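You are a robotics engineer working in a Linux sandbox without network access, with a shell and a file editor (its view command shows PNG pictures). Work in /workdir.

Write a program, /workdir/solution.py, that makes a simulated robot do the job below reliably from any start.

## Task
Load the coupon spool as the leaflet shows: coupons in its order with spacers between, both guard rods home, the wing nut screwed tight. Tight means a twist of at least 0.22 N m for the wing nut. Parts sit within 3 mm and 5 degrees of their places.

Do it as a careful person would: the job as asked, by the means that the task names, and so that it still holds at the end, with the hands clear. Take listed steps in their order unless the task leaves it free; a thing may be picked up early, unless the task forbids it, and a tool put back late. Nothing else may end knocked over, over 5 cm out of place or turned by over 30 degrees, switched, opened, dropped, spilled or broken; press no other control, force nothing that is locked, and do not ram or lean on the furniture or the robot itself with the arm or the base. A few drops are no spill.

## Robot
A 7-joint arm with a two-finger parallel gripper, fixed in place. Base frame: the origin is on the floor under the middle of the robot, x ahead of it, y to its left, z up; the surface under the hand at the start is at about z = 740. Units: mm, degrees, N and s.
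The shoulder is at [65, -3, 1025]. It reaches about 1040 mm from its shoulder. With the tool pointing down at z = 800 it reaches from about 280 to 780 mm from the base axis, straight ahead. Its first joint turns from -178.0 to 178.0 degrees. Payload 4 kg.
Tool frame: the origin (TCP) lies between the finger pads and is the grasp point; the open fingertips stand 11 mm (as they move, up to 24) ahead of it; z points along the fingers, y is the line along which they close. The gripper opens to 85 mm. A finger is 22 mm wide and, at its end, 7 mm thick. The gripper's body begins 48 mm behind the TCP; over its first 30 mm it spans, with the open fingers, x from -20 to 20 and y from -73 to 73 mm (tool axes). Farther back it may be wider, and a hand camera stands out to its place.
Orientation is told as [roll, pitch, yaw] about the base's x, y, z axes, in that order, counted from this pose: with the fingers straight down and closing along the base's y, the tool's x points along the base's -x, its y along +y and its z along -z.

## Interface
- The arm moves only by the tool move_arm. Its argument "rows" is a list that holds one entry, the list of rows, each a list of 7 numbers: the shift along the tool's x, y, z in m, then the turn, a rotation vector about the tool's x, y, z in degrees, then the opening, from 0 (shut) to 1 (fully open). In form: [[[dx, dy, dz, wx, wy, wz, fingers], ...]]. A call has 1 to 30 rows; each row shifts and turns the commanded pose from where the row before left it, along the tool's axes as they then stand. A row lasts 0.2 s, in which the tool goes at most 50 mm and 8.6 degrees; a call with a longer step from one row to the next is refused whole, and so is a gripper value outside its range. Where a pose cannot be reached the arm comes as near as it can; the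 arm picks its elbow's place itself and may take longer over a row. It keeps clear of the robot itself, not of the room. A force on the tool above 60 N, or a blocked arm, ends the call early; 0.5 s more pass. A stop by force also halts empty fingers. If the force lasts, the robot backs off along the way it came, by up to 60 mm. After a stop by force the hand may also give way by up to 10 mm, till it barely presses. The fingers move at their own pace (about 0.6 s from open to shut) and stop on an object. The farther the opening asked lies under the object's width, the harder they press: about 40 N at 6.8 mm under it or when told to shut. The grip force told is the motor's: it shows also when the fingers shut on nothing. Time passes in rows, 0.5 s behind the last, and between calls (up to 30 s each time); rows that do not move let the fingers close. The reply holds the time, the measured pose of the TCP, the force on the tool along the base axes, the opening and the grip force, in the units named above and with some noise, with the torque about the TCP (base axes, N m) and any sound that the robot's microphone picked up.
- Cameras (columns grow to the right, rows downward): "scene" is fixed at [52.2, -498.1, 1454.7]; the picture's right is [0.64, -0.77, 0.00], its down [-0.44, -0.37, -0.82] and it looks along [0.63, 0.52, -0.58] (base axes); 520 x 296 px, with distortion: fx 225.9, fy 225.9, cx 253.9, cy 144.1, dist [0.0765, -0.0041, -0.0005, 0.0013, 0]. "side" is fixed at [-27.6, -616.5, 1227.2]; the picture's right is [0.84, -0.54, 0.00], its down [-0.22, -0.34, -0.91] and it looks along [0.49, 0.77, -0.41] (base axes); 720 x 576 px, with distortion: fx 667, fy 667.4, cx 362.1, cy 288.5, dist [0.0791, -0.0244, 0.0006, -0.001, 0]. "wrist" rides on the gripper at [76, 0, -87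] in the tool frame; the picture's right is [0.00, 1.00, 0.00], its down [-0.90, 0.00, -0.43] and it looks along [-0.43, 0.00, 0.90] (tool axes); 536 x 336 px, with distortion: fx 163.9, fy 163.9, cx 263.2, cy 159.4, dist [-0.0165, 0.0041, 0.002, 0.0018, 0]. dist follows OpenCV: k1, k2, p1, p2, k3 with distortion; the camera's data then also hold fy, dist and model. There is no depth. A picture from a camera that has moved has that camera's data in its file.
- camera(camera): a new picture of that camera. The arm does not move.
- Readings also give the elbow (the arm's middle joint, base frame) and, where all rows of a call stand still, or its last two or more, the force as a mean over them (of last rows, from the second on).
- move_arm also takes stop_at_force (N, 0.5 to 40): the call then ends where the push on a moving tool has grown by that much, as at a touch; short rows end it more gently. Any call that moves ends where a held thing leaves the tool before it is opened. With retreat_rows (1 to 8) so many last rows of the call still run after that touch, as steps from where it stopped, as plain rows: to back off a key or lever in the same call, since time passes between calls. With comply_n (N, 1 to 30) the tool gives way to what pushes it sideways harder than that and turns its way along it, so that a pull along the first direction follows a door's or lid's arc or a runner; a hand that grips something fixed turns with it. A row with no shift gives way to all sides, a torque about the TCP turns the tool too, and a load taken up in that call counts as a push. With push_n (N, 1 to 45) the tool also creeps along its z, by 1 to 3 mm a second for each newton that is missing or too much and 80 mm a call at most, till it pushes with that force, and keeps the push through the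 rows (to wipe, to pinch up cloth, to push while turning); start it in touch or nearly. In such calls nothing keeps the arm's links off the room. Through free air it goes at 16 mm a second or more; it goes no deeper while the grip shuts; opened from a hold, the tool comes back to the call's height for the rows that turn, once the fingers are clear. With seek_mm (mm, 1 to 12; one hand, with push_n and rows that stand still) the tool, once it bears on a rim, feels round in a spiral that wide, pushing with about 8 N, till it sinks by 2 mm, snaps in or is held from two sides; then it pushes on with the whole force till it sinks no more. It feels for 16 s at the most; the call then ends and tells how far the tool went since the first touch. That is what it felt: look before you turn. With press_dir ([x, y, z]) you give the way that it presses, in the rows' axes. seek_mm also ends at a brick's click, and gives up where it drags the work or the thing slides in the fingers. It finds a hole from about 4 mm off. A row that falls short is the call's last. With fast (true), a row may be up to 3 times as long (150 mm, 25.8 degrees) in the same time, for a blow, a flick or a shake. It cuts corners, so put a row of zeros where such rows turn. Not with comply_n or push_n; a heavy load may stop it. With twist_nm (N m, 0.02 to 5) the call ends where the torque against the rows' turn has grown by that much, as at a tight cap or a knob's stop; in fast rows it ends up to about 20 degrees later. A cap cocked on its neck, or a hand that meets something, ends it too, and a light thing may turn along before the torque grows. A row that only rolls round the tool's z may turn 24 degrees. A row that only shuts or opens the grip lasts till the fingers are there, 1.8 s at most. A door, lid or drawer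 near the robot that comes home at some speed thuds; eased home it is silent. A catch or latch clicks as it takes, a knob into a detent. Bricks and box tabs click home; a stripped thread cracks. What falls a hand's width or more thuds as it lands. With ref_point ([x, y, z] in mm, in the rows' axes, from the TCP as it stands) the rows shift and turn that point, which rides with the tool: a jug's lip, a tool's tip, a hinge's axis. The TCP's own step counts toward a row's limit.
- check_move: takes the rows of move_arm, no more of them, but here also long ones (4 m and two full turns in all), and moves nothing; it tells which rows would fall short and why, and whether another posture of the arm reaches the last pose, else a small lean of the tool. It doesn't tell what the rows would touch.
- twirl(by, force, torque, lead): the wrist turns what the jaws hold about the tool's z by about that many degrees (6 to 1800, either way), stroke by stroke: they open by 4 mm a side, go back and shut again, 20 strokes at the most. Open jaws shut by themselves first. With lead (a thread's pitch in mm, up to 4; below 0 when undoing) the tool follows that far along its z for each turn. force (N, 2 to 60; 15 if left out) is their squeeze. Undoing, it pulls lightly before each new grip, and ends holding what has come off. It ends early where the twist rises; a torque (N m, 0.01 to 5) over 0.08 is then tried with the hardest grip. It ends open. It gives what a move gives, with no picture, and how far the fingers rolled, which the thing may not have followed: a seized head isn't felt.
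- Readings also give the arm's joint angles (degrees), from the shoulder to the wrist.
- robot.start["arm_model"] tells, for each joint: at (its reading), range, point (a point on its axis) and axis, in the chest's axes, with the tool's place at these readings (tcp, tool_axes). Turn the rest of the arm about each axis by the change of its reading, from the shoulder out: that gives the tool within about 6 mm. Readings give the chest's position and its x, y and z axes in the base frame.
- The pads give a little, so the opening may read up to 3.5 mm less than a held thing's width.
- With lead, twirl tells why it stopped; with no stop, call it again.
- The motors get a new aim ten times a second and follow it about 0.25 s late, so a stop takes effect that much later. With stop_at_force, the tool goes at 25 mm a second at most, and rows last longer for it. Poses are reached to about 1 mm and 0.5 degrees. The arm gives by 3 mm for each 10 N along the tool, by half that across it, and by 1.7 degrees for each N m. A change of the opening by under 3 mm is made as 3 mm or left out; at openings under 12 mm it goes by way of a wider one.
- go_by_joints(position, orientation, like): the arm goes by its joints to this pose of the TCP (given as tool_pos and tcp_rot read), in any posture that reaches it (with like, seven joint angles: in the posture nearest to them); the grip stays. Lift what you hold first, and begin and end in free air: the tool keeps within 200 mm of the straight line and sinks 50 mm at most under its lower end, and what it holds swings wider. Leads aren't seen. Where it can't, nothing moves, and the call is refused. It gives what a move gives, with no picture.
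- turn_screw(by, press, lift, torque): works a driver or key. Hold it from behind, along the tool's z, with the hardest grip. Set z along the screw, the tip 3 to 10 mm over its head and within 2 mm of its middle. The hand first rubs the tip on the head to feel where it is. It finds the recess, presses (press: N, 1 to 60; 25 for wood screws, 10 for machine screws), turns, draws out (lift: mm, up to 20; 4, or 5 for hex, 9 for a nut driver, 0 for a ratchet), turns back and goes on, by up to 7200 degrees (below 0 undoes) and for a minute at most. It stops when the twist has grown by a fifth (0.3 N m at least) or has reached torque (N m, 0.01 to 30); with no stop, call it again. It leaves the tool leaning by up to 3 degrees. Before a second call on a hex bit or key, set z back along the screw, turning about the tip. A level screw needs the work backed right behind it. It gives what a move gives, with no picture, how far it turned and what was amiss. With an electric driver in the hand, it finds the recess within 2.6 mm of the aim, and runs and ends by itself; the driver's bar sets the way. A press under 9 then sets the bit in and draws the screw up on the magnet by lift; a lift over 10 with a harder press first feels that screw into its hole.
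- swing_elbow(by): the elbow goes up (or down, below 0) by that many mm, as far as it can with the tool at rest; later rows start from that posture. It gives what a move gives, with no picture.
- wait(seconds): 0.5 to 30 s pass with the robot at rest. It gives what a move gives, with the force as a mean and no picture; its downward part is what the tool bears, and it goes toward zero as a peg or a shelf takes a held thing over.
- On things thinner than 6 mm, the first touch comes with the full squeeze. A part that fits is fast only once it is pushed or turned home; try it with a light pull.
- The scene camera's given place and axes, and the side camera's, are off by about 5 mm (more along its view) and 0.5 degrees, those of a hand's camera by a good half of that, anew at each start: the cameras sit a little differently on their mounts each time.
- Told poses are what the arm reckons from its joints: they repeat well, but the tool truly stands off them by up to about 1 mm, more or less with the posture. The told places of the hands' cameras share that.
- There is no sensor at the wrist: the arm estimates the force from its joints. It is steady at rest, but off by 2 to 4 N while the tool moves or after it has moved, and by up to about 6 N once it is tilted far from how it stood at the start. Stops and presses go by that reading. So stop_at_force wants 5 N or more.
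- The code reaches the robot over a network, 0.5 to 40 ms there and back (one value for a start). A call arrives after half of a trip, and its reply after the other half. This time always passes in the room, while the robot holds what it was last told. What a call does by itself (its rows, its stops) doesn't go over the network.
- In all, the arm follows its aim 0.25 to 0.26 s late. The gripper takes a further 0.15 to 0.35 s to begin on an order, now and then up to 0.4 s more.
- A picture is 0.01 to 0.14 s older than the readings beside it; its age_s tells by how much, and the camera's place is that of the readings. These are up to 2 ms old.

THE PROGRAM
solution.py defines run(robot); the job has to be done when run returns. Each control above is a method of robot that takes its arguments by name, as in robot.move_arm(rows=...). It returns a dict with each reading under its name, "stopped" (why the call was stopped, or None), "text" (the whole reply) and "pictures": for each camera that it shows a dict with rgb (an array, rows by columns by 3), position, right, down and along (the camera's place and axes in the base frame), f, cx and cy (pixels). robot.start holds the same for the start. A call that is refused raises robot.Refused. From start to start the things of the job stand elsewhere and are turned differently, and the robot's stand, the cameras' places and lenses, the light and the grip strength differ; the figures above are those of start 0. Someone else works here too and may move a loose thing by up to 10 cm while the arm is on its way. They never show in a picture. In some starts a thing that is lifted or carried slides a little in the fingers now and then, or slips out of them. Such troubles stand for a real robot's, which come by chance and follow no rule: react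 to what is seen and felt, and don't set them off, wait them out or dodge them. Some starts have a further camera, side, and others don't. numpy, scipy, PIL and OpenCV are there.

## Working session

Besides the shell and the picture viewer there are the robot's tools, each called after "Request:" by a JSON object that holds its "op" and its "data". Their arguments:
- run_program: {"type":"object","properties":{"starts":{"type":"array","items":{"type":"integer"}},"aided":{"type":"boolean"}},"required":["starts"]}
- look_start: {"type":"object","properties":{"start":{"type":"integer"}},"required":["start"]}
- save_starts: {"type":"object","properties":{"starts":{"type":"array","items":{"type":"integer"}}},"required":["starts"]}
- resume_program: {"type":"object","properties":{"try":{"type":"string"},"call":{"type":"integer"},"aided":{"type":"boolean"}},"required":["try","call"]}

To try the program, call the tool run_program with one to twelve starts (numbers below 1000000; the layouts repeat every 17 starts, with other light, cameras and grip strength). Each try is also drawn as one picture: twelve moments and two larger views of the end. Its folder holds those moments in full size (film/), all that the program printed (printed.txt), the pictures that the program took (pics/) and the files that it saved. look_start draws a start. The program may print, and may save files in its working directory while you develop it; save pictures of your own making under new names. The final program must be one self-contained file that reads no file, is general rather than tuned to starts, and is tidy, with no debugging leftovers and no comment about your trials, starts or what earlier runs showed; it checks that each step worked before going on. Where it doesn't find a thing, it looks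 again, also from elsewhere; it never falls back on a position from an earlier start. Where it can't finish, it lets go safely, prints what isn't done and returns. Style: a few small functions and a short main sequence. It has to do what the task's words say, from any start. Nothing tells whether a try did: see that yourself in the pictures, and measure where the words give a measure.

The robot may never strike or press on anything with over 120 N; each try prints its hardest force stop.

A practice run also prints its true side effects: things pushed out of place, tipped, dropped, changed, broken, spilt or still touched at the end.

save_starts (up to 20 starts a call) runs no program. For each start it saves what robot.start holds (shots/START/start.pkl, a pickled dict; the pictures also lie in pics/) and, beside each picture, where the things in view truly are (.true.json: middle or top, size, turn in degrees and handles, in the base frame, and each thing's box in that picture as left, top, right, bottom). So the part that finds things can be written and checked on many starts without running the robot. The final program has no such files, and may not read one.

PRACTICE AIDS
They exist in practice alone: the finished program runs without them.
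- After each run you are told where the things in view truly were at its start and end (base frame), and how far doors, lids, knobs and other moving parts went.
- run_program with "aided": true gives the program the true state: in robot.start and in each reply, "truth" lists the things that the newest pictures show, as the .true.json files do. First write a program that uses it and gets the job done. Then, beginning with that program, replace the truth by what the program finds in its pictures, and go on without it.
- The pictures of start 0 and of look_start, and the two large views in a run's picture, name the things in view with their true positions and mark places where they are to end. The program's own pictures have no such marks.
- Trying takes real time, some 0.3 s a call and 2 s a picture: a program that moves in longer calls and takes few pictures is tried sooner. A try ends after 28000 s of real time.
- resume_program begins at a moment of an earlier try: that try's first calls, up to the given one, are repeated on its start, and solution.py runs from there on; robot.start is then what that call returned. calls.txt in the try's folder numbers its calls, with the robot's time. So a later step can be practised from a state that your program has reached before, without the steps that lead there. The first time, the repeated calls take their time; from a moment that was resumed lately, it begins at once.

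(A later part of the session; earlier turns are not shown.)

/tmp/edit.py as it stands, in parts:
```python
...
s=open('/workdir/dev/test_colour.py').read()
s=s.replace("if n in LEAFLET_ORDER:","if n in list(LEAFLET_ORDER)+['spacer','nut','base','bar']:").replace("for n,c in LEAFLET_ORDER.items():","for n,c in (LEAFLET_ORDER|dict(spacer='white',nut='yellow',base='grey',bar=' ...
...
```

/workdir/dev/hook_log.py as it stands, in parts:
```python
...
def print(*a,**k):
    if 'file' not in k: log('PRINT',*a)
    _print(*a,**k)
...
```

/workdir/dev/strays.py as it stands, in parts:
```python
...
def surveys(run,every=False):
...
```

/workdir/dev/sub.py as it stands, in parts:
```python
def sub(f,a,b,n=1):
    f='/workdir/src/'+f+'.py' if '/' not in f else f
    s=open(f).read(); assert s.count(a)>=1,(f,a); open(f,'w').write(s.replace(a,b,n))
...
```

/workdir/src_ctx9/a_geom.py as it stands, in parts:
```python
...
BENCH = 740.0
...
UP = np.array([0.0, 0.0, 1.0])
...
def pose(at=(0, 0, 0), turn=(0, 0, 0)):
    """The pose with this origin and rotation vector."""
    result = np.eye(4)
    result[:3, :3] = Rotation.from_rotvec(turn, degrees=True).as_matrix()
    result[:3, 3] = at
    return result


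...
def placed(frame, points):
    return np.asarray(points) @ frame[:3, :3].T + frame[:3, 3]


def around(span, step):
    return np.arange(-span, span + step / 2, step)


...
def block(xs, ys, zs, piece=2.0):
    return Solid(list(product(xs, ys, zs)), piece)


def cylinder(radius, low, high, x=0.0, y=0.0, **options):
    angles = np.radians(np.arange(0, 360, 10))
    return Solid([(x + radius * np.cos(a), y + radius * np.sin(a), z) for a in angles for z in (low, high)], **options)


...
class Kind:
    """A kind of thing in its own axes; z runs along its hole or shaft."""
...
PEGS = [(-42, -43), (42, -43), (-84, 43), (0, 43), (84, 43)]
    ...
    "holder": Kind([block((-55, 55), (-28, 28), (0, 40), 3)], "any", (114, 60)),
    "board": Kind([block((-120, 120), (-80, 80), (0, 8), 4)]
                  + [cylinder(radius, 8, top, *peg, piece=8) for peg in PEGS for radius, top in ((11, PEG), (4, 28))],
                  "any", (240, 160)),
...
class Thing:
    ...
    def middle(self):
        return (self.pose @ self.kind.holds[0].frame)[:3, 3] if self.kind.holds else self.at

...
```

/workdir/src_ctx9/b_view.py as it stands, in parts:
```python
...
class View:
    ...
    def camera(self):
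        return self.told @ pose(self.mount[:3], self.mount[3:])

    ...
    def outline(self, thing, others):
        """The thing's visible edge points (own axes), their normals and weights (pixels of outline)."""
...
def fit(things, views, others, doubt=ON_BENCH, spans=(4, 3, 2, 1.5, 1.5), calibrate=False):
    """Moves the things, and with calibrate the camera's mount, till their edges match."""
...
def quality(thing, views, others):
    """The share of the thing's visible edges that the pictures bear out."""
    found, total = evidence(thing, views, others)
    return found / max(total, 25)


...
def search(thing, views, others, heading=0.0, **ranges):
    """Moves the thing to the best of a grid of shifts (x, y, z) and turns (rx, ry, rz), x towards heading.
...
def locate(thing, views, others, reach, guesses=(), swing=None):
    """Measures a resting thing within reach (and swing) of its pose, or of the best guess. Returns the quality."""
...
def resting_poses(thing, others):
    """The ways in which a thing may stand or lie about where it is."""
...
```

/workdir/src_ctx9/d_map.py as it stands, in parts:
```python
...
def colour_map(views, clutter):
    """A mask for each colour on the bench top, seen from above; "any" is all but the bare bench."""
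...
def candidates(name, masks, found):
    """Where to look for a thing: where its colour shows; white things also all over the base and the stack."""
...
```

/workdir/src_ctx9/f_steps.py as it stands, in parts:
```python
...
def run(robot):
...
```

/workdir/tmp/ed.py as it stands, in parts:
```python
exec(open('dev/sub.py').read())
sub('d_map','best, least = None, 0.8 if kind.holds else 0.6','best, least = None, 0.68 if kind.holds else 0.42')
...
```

```bash
cd /workdir; python3 - <<'E'
exec(open('dev/sub.py').read())
sub('src/a_geom.py','''"board": Kind([block((-120, 120), (-80, 80), (0, 8), 4)]
                  + [cylinder(radius, 8, top,''','''"board": Kind([block((-120, 120), (-80, 80), (0, 10), 4)]
                  + [cylinder(radius, 10, top,''')
E
cat > tmp/t2.py <<'E'
exec(open('dev/strays.py').read())
def best(views,thing,others,n):
    def worth(view):
        sight = view.camera[:3, 3] - thing.at
        return view.outline(thing, others)[2].sum() * sight[2] / norm(sight)
    return sorted(views, key=worth)[-n:]
def free(thing,views,others):
    mid=np.r_[thing.middle[:2],BENCH+16]
    trials=[Thing(thing.name,pose(mid,way*UP)@pose(turn=(tilt,0,0))@pose(-2.5*UP)) for tilt,step in((0,360),(18,45),(38,30)) for way in range(0,360,step)]
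    b=max(trials,key=lambda t:search(t,views,others,x=around(9,3),y=around(9,3),z=around(14,4)))
    fit([b],views,others,np.array([8,8,8,15,15,8]),(3,2,2,1.5,1.5,1.5))
    return b
def one(run):
    out=[]
    for c,V,known,truth,clutter in surveys(run,True):
        masks=colour_map(V[:9],clutter)
        for n,t in truth.items():
            if c and not(abs(t['centre'][2]-764)>1 or 3<t['tilt']<177): continue
            C=[s for s,m in candidates(n,masks,known) if norm((s[:3,3]-t['centre'])[:2])<14]
            if not C: C=[min((pose(placed(b.pose,(*p,0))) for b in known if b.name=='board' for p in PEGS),key=lambda s:norm(s[:3,3]-t['centre']))]
            g=resting_poses(Thing(n,C[0]),known); th=Thing(n,g[0]); q=locate(th,best(V,th,known,3),known,9,g); r=''
            for k in (3,5):
                t0=time.time(); W=best(V,th,known,k); b=free(th,W,known)
                r+=f" | {quality(th,W,known):.2f} {quality(b,W,known):.2f} e{(b.middle-t['centre']-(0,0,.4)).round(1)} t{np.degrees(np.arccos(b.pose[2,2])):.0f}"
            out.append(f"{run[-3:]} {c} {n[:4]} z{t['centre'][2]:.0f} t{t['tilt']} flat z{th.middle[2]:.0f}{r} {time.time()-t0:.1f}s")
    return out
with Pool(2) as p:
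    for r in p.imap(one,sys.argv[1:]): print('\n'.join(r),flush=True)
E
python3 tmp/t2.py runs/047_* runs/046_start178
```

```text
180 0 copp z764 t0 flat z765 | 0.93 0.98 e[-0.2  0.9  0.8] t6 | 0.87 0.89 e[-0.2  0.8  0.2] t3 0.9s
180 0 scal z764 t0 flat z764 | 0.71 0.86 e[-1.4  1.6  1.5] t7 | 0.69 0.83 e[-1.4  1.7  1.5] t7 0.9s
180 0 bras z764 t0 flat z765 | 0.96 1.00 e[-0.3  1.4  0.7] t4 | 0.90 0.95 e[-0.3  1.2  1.3] t7 0.8s
180 0 coat z764 t0 flat z765 | 0.87 0.93 e[0.  0.9 1.7] t5 | 0.84 0.88 e[-0.   1.2  0.8] t5 1.0s
180 0 alum z764 t0 flat z765 | 1.00 1.00 e[-1.   0.8  0.8] t2 | 0.88 0.89 e[-1.1  0.8  1.2] t5 0.9s
180 41 copp z752 t0 flat z753 | 0.91 0.87 e[-0.4  1.7 -0.4] t3 | 0.87 0.82 e[-0.3  1.9  0.1] t8 1.1s
180 41 alum z767 t37 flat z765 | 0.53 0.89 e[-0.3  1.3 -0.9] t38 | 0.47 0.91 e[-0.2  1.1  0.1] t37 1.0s
180 82 copp z752 t0 flat z753 | 0.90 0.78 e[-0.4  1.4  1.2] t6 | 0.91 0.84 e[-0.1  1.6  0.8] t8 1.0s
180 82 alum z767 t39 flat z765 | 0.56 0.82 e[-0.   1.   0.6] t38 | 0.50 0.80 e[-1.1  0.7 -0.5] t31 0.8s
180 204 bras z742 t0 flat z743 | 0.92 0.99 e[-0.3  0.5  1.4] t5 | 0.87 0.92 e[-0.2  0.5  0.8] t2 1.3s
180 204 alum z767 t39 flat z765 | 0.56 0.88 e[-0.3  1.4 -0.4] t39 | 0.47 0.90 e[-0.2  1.3  0.1] t38 1.0s
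180 314 alum z767 t39 flat z765 | 0.49 0.86 e[-0.2  1.4 -0.3] t40 | 0.44 0.89 e[-0.1  1.2  0.2] t38 1.1s
181 0 copp z764 t0 flat z764 | 0.83 0.84 e[0.5 0.2 0.3] t4 | 0.84 0.86 e[ 0.5 -0.1  0.4] t3 1.0s
181 0 scal z764 t0 flat z764 | 0.73 0.77 e[-0.   0.2 -1.3] t2 | 0.73 0.78 e[-0.2  0.1 -1.3] t2 0.9s
181 0 bras z764 t0 flat z764 | 0.99 0.99 e[0.2 0.4 0.2] t4 | 0.88 0.90 e[0.2 0.3 1. ] t5 0.9s
181 0 coat z764 t0 flat z764 | 0.81 0.88 e[-0.2  0.5  0.5] t4 | 0.87 0.93 e[-0.2  0.4  0.5] t3 1.0s
181 0 alum z764 t0 flat z764 | 0.83 0.90 e[0.2 0.8 1. ] t6 | 0.82 0.90 e[0.5 0.9 0.8] t6 0.9s
181 40 copp z769 t0 flat z765 | 0.75 0.95 e[0.1 0.7 0.1] t6 | 0.70 0.88 e[0.1 0.5 1.6] t7 0.8s
181 160 bras z773 t0 flat z758 | 0.25 0.00 e[  4.1  -4.1 -27.4] t18 | 0.25 0.83 e[-0.4 -0.6 -0.5] t7 0.6s
182 0 copp z764 t0 flat z764 | 0.95 0.98 e[-0.4 -0.3  0.4] t4 | 0.84 0.86 e[-0.3 -0.4  0.3] t5 0.9s
182 0 scal z764 t0 flat z764 | 0.74 0.84 e[-0.5 -1.3  0.9] t7 | 0.73 0.80 e[-0.3 -0.7  0.8] t7 0.9s
182 0 bras z764 t0 flat z764 | 0.89 0.95 e[ 0.2 -0.3  0.6] t5 | 0.82 0.87 e[ 0.  -0.4  1. ] t6 0.9s
182 0 coat z764 t0 flat z764 | 0.88 0.92 e[ 0.  -0.3  0.4] t5 | 0.84 0.86 e[ 0.4 -0.3  0.3] t4 1.0s
182 0 alum z764 t0 flat z764 | 0.86 0.91 e[-0.5  0.   0.8] t5 | 0.83 0.85 e[-0.3  0.   0.6] t5 0.9s
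182 40 copp z752 t0 flat z753 | 0.23 0.34 e[ 48.9 -13.6  -6. ] t34 | 0.20 0.51 e[ 47.5 -13.4  -7.4] t39 1.2s
182 40 coat z757 t180 flat z764 | 0.62 0.77 e[-3.4  0.4 -3.5] t2 | 0.57 0.82 e[ 0.3 -0.5  0.2] t4 1.1s
182 90 copp z752 t0 flat z753 | 1.00 0.86 e[0.  0.4 0.2] t5 | 1.00 0.89 e[0.  0.6 0.4] t6 1.0s
182 90 coat z748 t168 flat z742 | 0.75 0.83 e[-0.2  0.8 -2.9] t12 | 0.73 0.85 e[-0.2 -0.2 -2.1] t12 1.1s
182 90 alum z767 t39 flat z764 | 0.37 0.57 e[  1.1  -1.9 -19.5] t1 | 0.36 0.54 e[  0.8  -2.4 -18.1] t2 0.8s
182 277 alum z767 t39 flat z764 | 0.40 0.64 e[  3.   -4.2 -19.2] t17 | 0.37 0.61 e[  3.4  -4.6 -19.8] t21 0.9s
183 0 copp z764 t0 flat z764 | 0.87 0.97 e[-0.4 -0.5  1.1] t8 | 0.83 0.85 e[-0.3 -0.3  0.7] t2 0.9s
183 0 scal z764 t0 flat z765 | 0.65 0.73 e[-1.9 -0.6 -0.9] t9 | 0.64 0.67 e[-1.2 -0.6 -0.7] t2 0.9s
183 0 bras z764 t0 flat z765 | 0.95 0.97 e[-0.3  0.1  0.8] t3 | 0.87 0.91 e[-0.3 -0.1  0.5] t2 0.9s
183 0 coat z764 t0 flat z764 | 0.86 0.92 e[-0.4 -0.1  1.4] t5 | 0.84 0.85 e[-0.3 -0.   0.6] t3 1.0s
183 0 alum z764 t0 flat z765 | 1.00 1.00 e[-0.1  0.3  0.4] t1 | 0.88 0.88 e[-0.1  0.3  0.3] t1 1.0s
183 42 copp z752 t0 flat z753 | 0.96 0.89 e[-0.3  0.6  0.9] t7 | 0.97 0.86 e[-0.5  0.1  0.3] t3 1.2s
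183 42 bras z767 t39 flat z765 | 0.45 0.68 e[-0.4 -1.   2.3] t31 | 0.41 0.60 e[-0.9 -0.4  0.8] t27 1.1s
183 126 scal z742 t0 flat z742 | 0.96 0.94 e[-0.1 -0.6 -0.4] t2 | 0.95 0.94 e[-0.2 -0.5 -0.8] t1 1.5s
183 126 bras z767 t39 flat z765 | 0.48 0.68 e[-1.4  2.  -3.1] t28 | 0.41 0.82 e[-1.   0.3  0.8] t39 1.0s
183 126 coat z767 t38 flat z765 | 0.51 0.91 e[-0.7  0.4 -0.7] t37 | 0.51 0.87 e[-0.5  0.1 -0.3] t39 1.2s
183 203 bras z767 t39 flat z765 | 0.53 0.85 e[-0.9  0.7  0.5] t38 | 0.41 0.80 e[-0.9  0.6  0.7] t39 1.1s
183 203 coat z767 t38 flat z765 | 0.46 0.91 e[-0.7 -0.  -0.2] t36 | 0.48 0.80 e[-0.4 -0.8  0.9] t30 1.3s
184 0 copp z764 t0 flat z764 | 0.87 0.91 e[-0.9  1.1  0.7] t6 | 0.84 0.88 e[-0.9  1.3 -0. ] t5 1.1s
184 0 scal z764 t0 flat z764 | 0.70 0.79 e[-1.   0.1  1. ] t7 | 0.67 0.77 e[-1.3  0.4  0.6] t6 1.0s
184 0 bras z764 t0 flat z764 | 0.94 0.97 e[-0.6  1.4  0.1] t5 | 0.87 0.91 e[-0.7  1.2  0.7] t6 1.0s
184 0 coat z764 t0 flat z764 | 0.74 0.86 e[-0.8  0.7  0.7] t6 | 0.79 0.88 e[-0.7  0.7  0.7] t6 1.0s
184 0 alum z764 t0 flat z764 | 0.83 0.90 e[-0.5  0.6  1.1] t6 | 0.81 0.87 e[-0.7  0.8  0.7] t6 1.0s
184 40 copp z742 t0 flat z743 | 0.59 0.65 e[-0.2  1.1  2.3] t3 | 0.61 0.65 e[-0.1  1.2  2.4] t8 1.4s
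184 40 coat z751 t173 flat z743 | 0.57 0.92 e[-0.4  0.5 -0.7] t9 | 0.54 0.90 e[-0.5  0.5 -0.8] t8 1.4s
184 222 copp z742 t0 flat z743 | 0.65 0.68 e[-0.2  0.9  0.4] t2 | 0.62 0.62 e[-0.2  1.1 -0. ] t2 1.4s
184 222 coat z747 t180 flat z743 | 0.70 0.88 e[-0.6  0.4  0.1] t3 | 0.69 0.89 e[-0.6  0.5  0.1] t3 1.4s
185 0 copp z764 t0 flat z764 | 0.97 0.99 e[0.5 0.2 0.5] t4 | 0.87 0.90 e[0.3 0.3 0.4] t5 1.0s
185 0 scal z764 t0 flat z764 | 0.76 0.84 e[-0.8  0.4  0.7] t7 | 0.73 0.82 e[-0.9  0.8  0.3] t7 1.0s
185 0 bras z764 t0 flat z764 | 0.87 0.91 e[-0.3  0.7 -0.2] t5 | 0.83 0.88 e[-0.3  0.   0.8] t6 1.0s
185 0 coat z764 t0 flat z764 | 0.89 0.94 e[-0.1  0.7  0.6] t5 | 0.85 0.88 e[-0.1  0.8  0.2] t5 1.1s
185 0 alum z764 t0 flat z764 | 0.86 0.91 e[0.2 0.6 0.9] t5 | 0.85 0.90 e[0.1 0.7 0.6] t5 1.0s
185 78 scal z742 t0 flat z742 | 0.63 0.69 e[ 0.   0.3 -2.7] t5 | 0.65 0.69 e[ 0.2  0.3 -2.4] t4 1.2s
185 78 alum z751 t8 flat z743 | 0.52 0.94 e[ 0.  -0.1 -1.8] t8 | 0.45 0.86 e[ 0.1 -0.  -1.9] t8 1.2s
185 120 scal z742 t0 flat z742 | 0.64 0.65 e[ 0.8 -0.6 -0.8] t3 | 0.61 0.63 e[ 1.3 -0.8  0.2] t3 1.4s
185 120 alum z747 t0 flat z743 | 0.59 0.84 e[0.1 0.2 1. ] t6 | 0.60 0.82 e[0.2 0.2 0.9] t6 1.4s
185 163 scal z742 t0 flat z742 | 0.60 0.61 e[ 1.  -0.6 -0.3] t3 | 0.60 0.60 e[ 0.6 -0.4  0.2] t3 1.3s
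185 163 alum z747 t0 flat z743 | 0.65 0.88 e[ 0.2 -0.4  1.3] t6 | 0.60 0.76 e[-0.1 -0.1 -0.8] t2 1.4s
185 207 scal z742 t0 flat z742 | 0.59 0.59 e[ 0.4 -0.4  0.8] t7 | 0.58 0.57 e[ 0.1 -0.2  0.2] t4 1.2s
185 207 alum z747 t0 flat z743 | 0.58 0.87 e[-0.   0.4  0.9] t6 | 0.60 0.83 e[0.1 0.3 1. ] t6 1.3s
185 252 scal z742 t0 flat z742 | 0.67 0.69 e[-0.5 -2.2  5.7] t37 | 0.61 0.64 e[-0.   0.3 -1.3] t1 1.3s
185 252 alum z747 t11 flat z743 | 0.53 0.84 e[ 0.4  0.9 -0.5] t14 | 0.46 0.80 e[0.5 0.9 0. ] t15 1.2s
185 296 scal z742 t0 flat z742 | 0.71 0.70 e[ 0.1 -0.6 -1.6] t4 | 0.66 0.66 e[ 0.4 -0.3 -1.2] t1 1.3s
185 296 alum z747 t10 flat z743 | 0.57 0.83 e[-0.   0.2  0.1] t10 | 0.60 0.83 e[ 0.   0.4 -0. ] t10 1.4s
186 0 copp z764 t0 flat z764 | 0.88 0.97 e[-0.7  0.4  0.6] t6 | 0.80 0.85 e[-0.7  0.4  0.4] t5 1.0s
186 0 scal z764 t0 flat z764 | 0.74 0.80 e[-1.1  0.3  1.6] t7 | 0.72 0.80 e[-1.   0.5  1.6] t7 0.9s
186 0 bras z764 t0 flat z764 | 0.85 0.94 e[-0.2  0.6  1.1] t6 | 0.82 0.91 e[-0.2  0.8  0.8] t6 1.0s
186 0 coat z764 t0 flat z764 | 0.83 0.94 e[-0.   0.7  1.2] t5 | 0.79 0.87 e[-0.1  0.9  0.8] t5 1.1s
186 0 alum z764 t0 flat z764 | 0.81 0.91 e[-0.5  0.   1.2] t6 | 0.78 0.84 e[-0.5  0.2  0.9] t6 1.0s
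186 40 copp z750 t17 flat z743 | 0.72 0.98 e[ 0.3  0.3 -0.1] t12 | 0.69 0.96 e[ 0.2  0.3 -0.2] t14 1.3s
186 182 copp z749 t16 flat z743 | 0.75 0.97 e[-0.1  0.6  0.3] t11 | 0.71 0.95 e[-0.2  0.6  0.1] t13 1.4s
186 223 copp z749 t15 flat z743 | 0.76 0.93 e[ 0.4  0.4 -0.3] t14 | 0.71 0.96 e[0.3 0.3 0.2] t12 1.4s
186 297 copp z749 t14 flat z743 | 0.67 0.98 e[-0.1  0.8 -0.6] t11 | 0.70 0.96 e[-0.   0.8 -0.5] t11 1.4s
187 0 copp z764 t0 flat z764 | 0.77 0.87 e[ 0.  -0.2  0.4] t6 | 0.80 0.90 e[-0.  -0.3  0.5] t6 1.1s
187 0 scal z764 t0 flat z764 | 0.78 0.82 e[ 0.7 -0.8 -1.4] t0 | 0.79 0.83 e[ 0.7 -0.8 -1.3] t1 1.0s
187 0 bras z764 t0 flat z764 | 0.83 0.93 e[ 0.2 -0.   1. ] t6 | 0.80 0.88 e[0.3 0.1 0.9] t6 1.0s
187 0 coat z764 t0 flat z764 | 0.79 0.88 e[0.3 0.1 0.8] t5 | 0.80 0.89 e[0.4 0.3 0.6] t5 1.1s
187 0 alum z764 t0 flat z764 | 0.83 0.82 e[ 0.6 -0.5 -1. ] t0 | 0.84 0.84 e[ 0.5 -0.3 -0. ] t4 1.0s
187 39 copp z752 t0 flat z752 | 1.00 0.87 e[0.4 0.6 0.2] t7 | 1.00 0.86 e[ 0.5  0.6 -0.3] t5 1.2s
187 39 alum z772 t56 flat z764 | 0.33 0.52 e[-2.2 -2.5 -1.7] t47 | 0.35 0.38 e[  0.2   3.4 -31.9] t39 1.0s
187 81 copp z752 t0 flat z753 | 0.96 0.87 e[0.4 0.7 0.5] t7 | 0.94 0.85 e[ 0.5  0.6 -0. ] t6 1.2s
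187 81 alum z767 t39 flat z765 | 0.49 0.87 e[ 0.4 -0.3 -0.9] t39 | 0.48 0.89 e[ 0.4 -0.3 -0.8] t40 1.1s
187 162 copp z752 t0 flat z753 | 0.97 0.86 e[0.6 0.3 0.2] t6 | 0.97 0.83 e[ 0.8  0.3 -0.3] t5 1.2s
187 162 alum z768 t40 flat z765 | 0.50 0.93 e[ 0.4 -0.2 -1.6] t43 | 0.46 0.93 e[ 0.3 -0.  -1.6] t42 1.1s
187 322 coat z752 t0 flat z753 | 0.97 0.87 e[0.3 0.3 0.3] t6 | 0.97 0.90 e[0.3 0.3 0.5] t7 1.5s
187 322 alum z764 t30 flat z764 | 0.57 0.91 e[ 0.9 -0.2 -1.4] t30 | 0.63 0.94 e[ 1.  -0.3 -1.1] t30 1.1s
187 366 coat z752 t0 flat z753 | 0.98 0.88 e[0.6 0.7 0.1] t6 | 0.96 0.86 e[0.6 0.8 0.2] t5 1.4s
187 366 alum z764 t28 flat z764 | 0.59 0.96 e[-0.1 -0.4 -1.8] t29 | 0.62 0.97 e[-0.1 -0.3 -1.4] t28 1.1s
187 409 coat z752 t0 flat z752 | 0.95 0.88 e[ 0.5  0.3 -0.3] t6 | 0.96 0.89 e[ 0.5  0.3 -0.1] t7 1.5s
187 409 alum z764 t30 flat z764 | 0.55 0.89 e[ 0.1  0.2 -1.7] t30 | 0.59 0.93 e[ 0.2  0.2 -1.5] t29 1.1s
187 450 coat z752 t0 flat z752 | 0.98 0.91 e[ 0.6  0.4 -0.4] t5 | 0.97 0.90 e[ 0.7  0.4 -0.3] t6 1.4s
187 450 alum z764 t29 flat z764 | 0.60 0.95 e[ 0.3  0.2 -1.3] t25 | 0.61 0.96 e[ 0.4  0.2 -1.6] t28 1.2s
187 492 coat z752 t0 flat z753 | 0.98 0.88 e[0.2 0.2 0.2] t6 | 0.98 0.89 e[0.3 0.2 0.1] t6 1.4s
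187 492 alum z764 t29 flat z764 | 0.55 0.93 e[ 0.2 -0.2 -1.7] t28 | 0.60 0.93 e[ 0.3 -0.2 -1.5] t29 1.1s
187 533 coat z752 t0 flat z753 | 0.97 0.89 e[0.2 0.3 0.4] t7 | 0.96 0.88 e[0.3 0.4 0.2] t6 1.4s
187 533 alum z764 t30 flat z764 | 0.54 0.95 e[-0.1  0.  -1.3] t31 | 0.59 0.97 e[-0.   0.  -1.2] t30 1.1s
187 640 alum z764 t30 flat z764 | 0.50 0.93 e[ 0.4 -0.3 -1. ] t31 | 0.56 0.93 e[ 0.5 -0.2 -0.8] t31 1.1s
188 0 copp z764 t0 flat z764 | 0.87 0.90 e[-0.1  0.1  0.5] t6 | 0.83 0.84 e[ 0.   0.2 -0.3] t5 1.0s
188 0 scal z764 t0 flat z764 | 0.71 0.76 e[-1.2 -0.1 -0.5] t6 | 0.66 0.74 e[-1.3 -0.1 -0.5] t6 1.0s
188 0 bras z764 t0 flat z764 | 0.83 0.90 e[-0.4 -0.2  1. ] t6 | 0.82 0.86 e[-0.3 -0.2  0.5] t6 1.0s
188 0 coat z764 t0 flat z764 | 0.80 0.89 e[-0.6 -0.1  0.4] t6 | 0.82 0.90 e[-0.6  0.   0.3] t6 1.1s
188 0 alum z764 t0 flat z764 | 0.85 0.92 e[-0.9 -0.1  0.6] t6 | 0.80 0.87 e[-0.8 -0.1  0.3] t6 1.0s
188 79 scal z752 t0 flat z753 | 0.82 0.82 e[-0.  -0.  -0.6] t1 | 0.79 0.86 e[-0.1  0.2 -1.4] t2 1.2s
188 79 alum z759 t16 flat z764 | 0.66 0.98 e[-0.5 -0.8 -1.1] t16 | 0.62 0.96 e[-0.4 -0.9 -1. ] t18 1.3s
188 250 bras z746 t7 flat z743 | 0.82 0.90 e[-0.3 -0.4 -1.1] t4 | 0.84 0.90 e[-0.3 -0.4 -1.2] t6 1.5s
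188 250 alum z751 t20 flat z743 | 0.37 0.83 e[-0.4 -0.5 -0.7] t19 | 0.42 0.77 e[-0.5 -0.2 -1.2] t20 1.3s
188 360 alum z751 t20 flat z743 | 0.62 0.97 e[-0.5 -0.3 -1.4] t19 | 0.66 0.92 e[-0.4 -0.3 -1.3] t20 1.4s
189 0 copp z764 t0 flat z764 | 0.73 0.79 e[-0.8 -0.2  0.4] t5 | 0.77 0.83 e[-0.7 -0.4  0. ] t4 1.0s
189 0 scal z764 t0 flat z764 | 0.62 0.63 e[-0.5 -1.1 -1.3] t1 | 0.63 0.47 e[-0.3 -3.6 -4.3] t17 1.0s
189 0 bras z764 t0 flat z764 | 0.93 0.97 e[ 0.  -0.8  0.5] t5 | 0.88 0.94 e[ 0.  -0.7  0.1] t5 1.0s
189 0 coat z764 t0 flat z764 | 0.80 0.87 e[-0.7 -0.5  0.9] t6 | 0.79 0.82 e[-0.5 -0.5  0.2] t4 1.0s
189 0 alum z764 t0 flat z764 | 0.86 0.90 e[-0.9 -0.8  1.2] t6 | 0.84 0.84 e[-0.8 -0.8  0.6] t5 1.0s
189 40 copp z751 t21 flat z743 | 0.75 0.97 e[-0.7 -0.  -0.3] t16 | 0.61 0.88 e[-0.6 -0.1 -0.2] t17 1.3s
189 158 copp z750 t17 flat z743 | 0.67 0.94 e[-0.6 -0.9 -0.4] t13 | 0.62 0.89 e[-0.5 -0.8 -0.7] t14 1.3s
178 0 copp z764 t0 flat z764 | 0.83 0.88 e[-0.7  0.7  1.2] t5 | 0.85 0.89 e[-0.8  1.1  0.4] t4 1.1s
178 0 scal z764 t0 flat z764 | 0.74 0.80 e[-1.6  1.   0.7] t6 | 0.74 0.77 e[-0.8  0.5 -1. ] t2 1.0s
178 0 bras z764 t0 flat z764 | 0.87 0.96 e[-0.6  1.4  0.7] t6 | 0.82 0.88 e[-0.8  1.2  1.2] t6 1.0s
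178 0 coat z764 t0 flat z764 | 0.89 0.88 e[-0.2  1.2  0.5] t4 | 0.91 0.92 e[-0.2  1.2  0.2] t3 1.1s
178 0 alum z764 t0 flat z764 | 0.85 0.92 e[-1.5  1.5  1.2] t6 | 0.85 0.89 e[-1.3  1.6  0.7] t5 1.0s
178 115 bras z752 t0 flat z764 | 0.48 0.85 e[ 5.8 -3.2  6. ] t7 | 0.51 0.86 e[ 5.7 -2.9  5.6] t8 1.3s
178 115 coat z757 t180 flat z764 | 0.54 0.84 e[-1.2  0.8  1. ] t8 | 0.54 0.87 e[-1.3  1.   0.6] t8 1.3s
178 186 coat z811 t180 flat z753 | 0.20 0.18 e[-126.8  107.1  -68.9] t34 | 0.22 0.40 e[-127.7  106.8  -69.7] t31 1.1s
```

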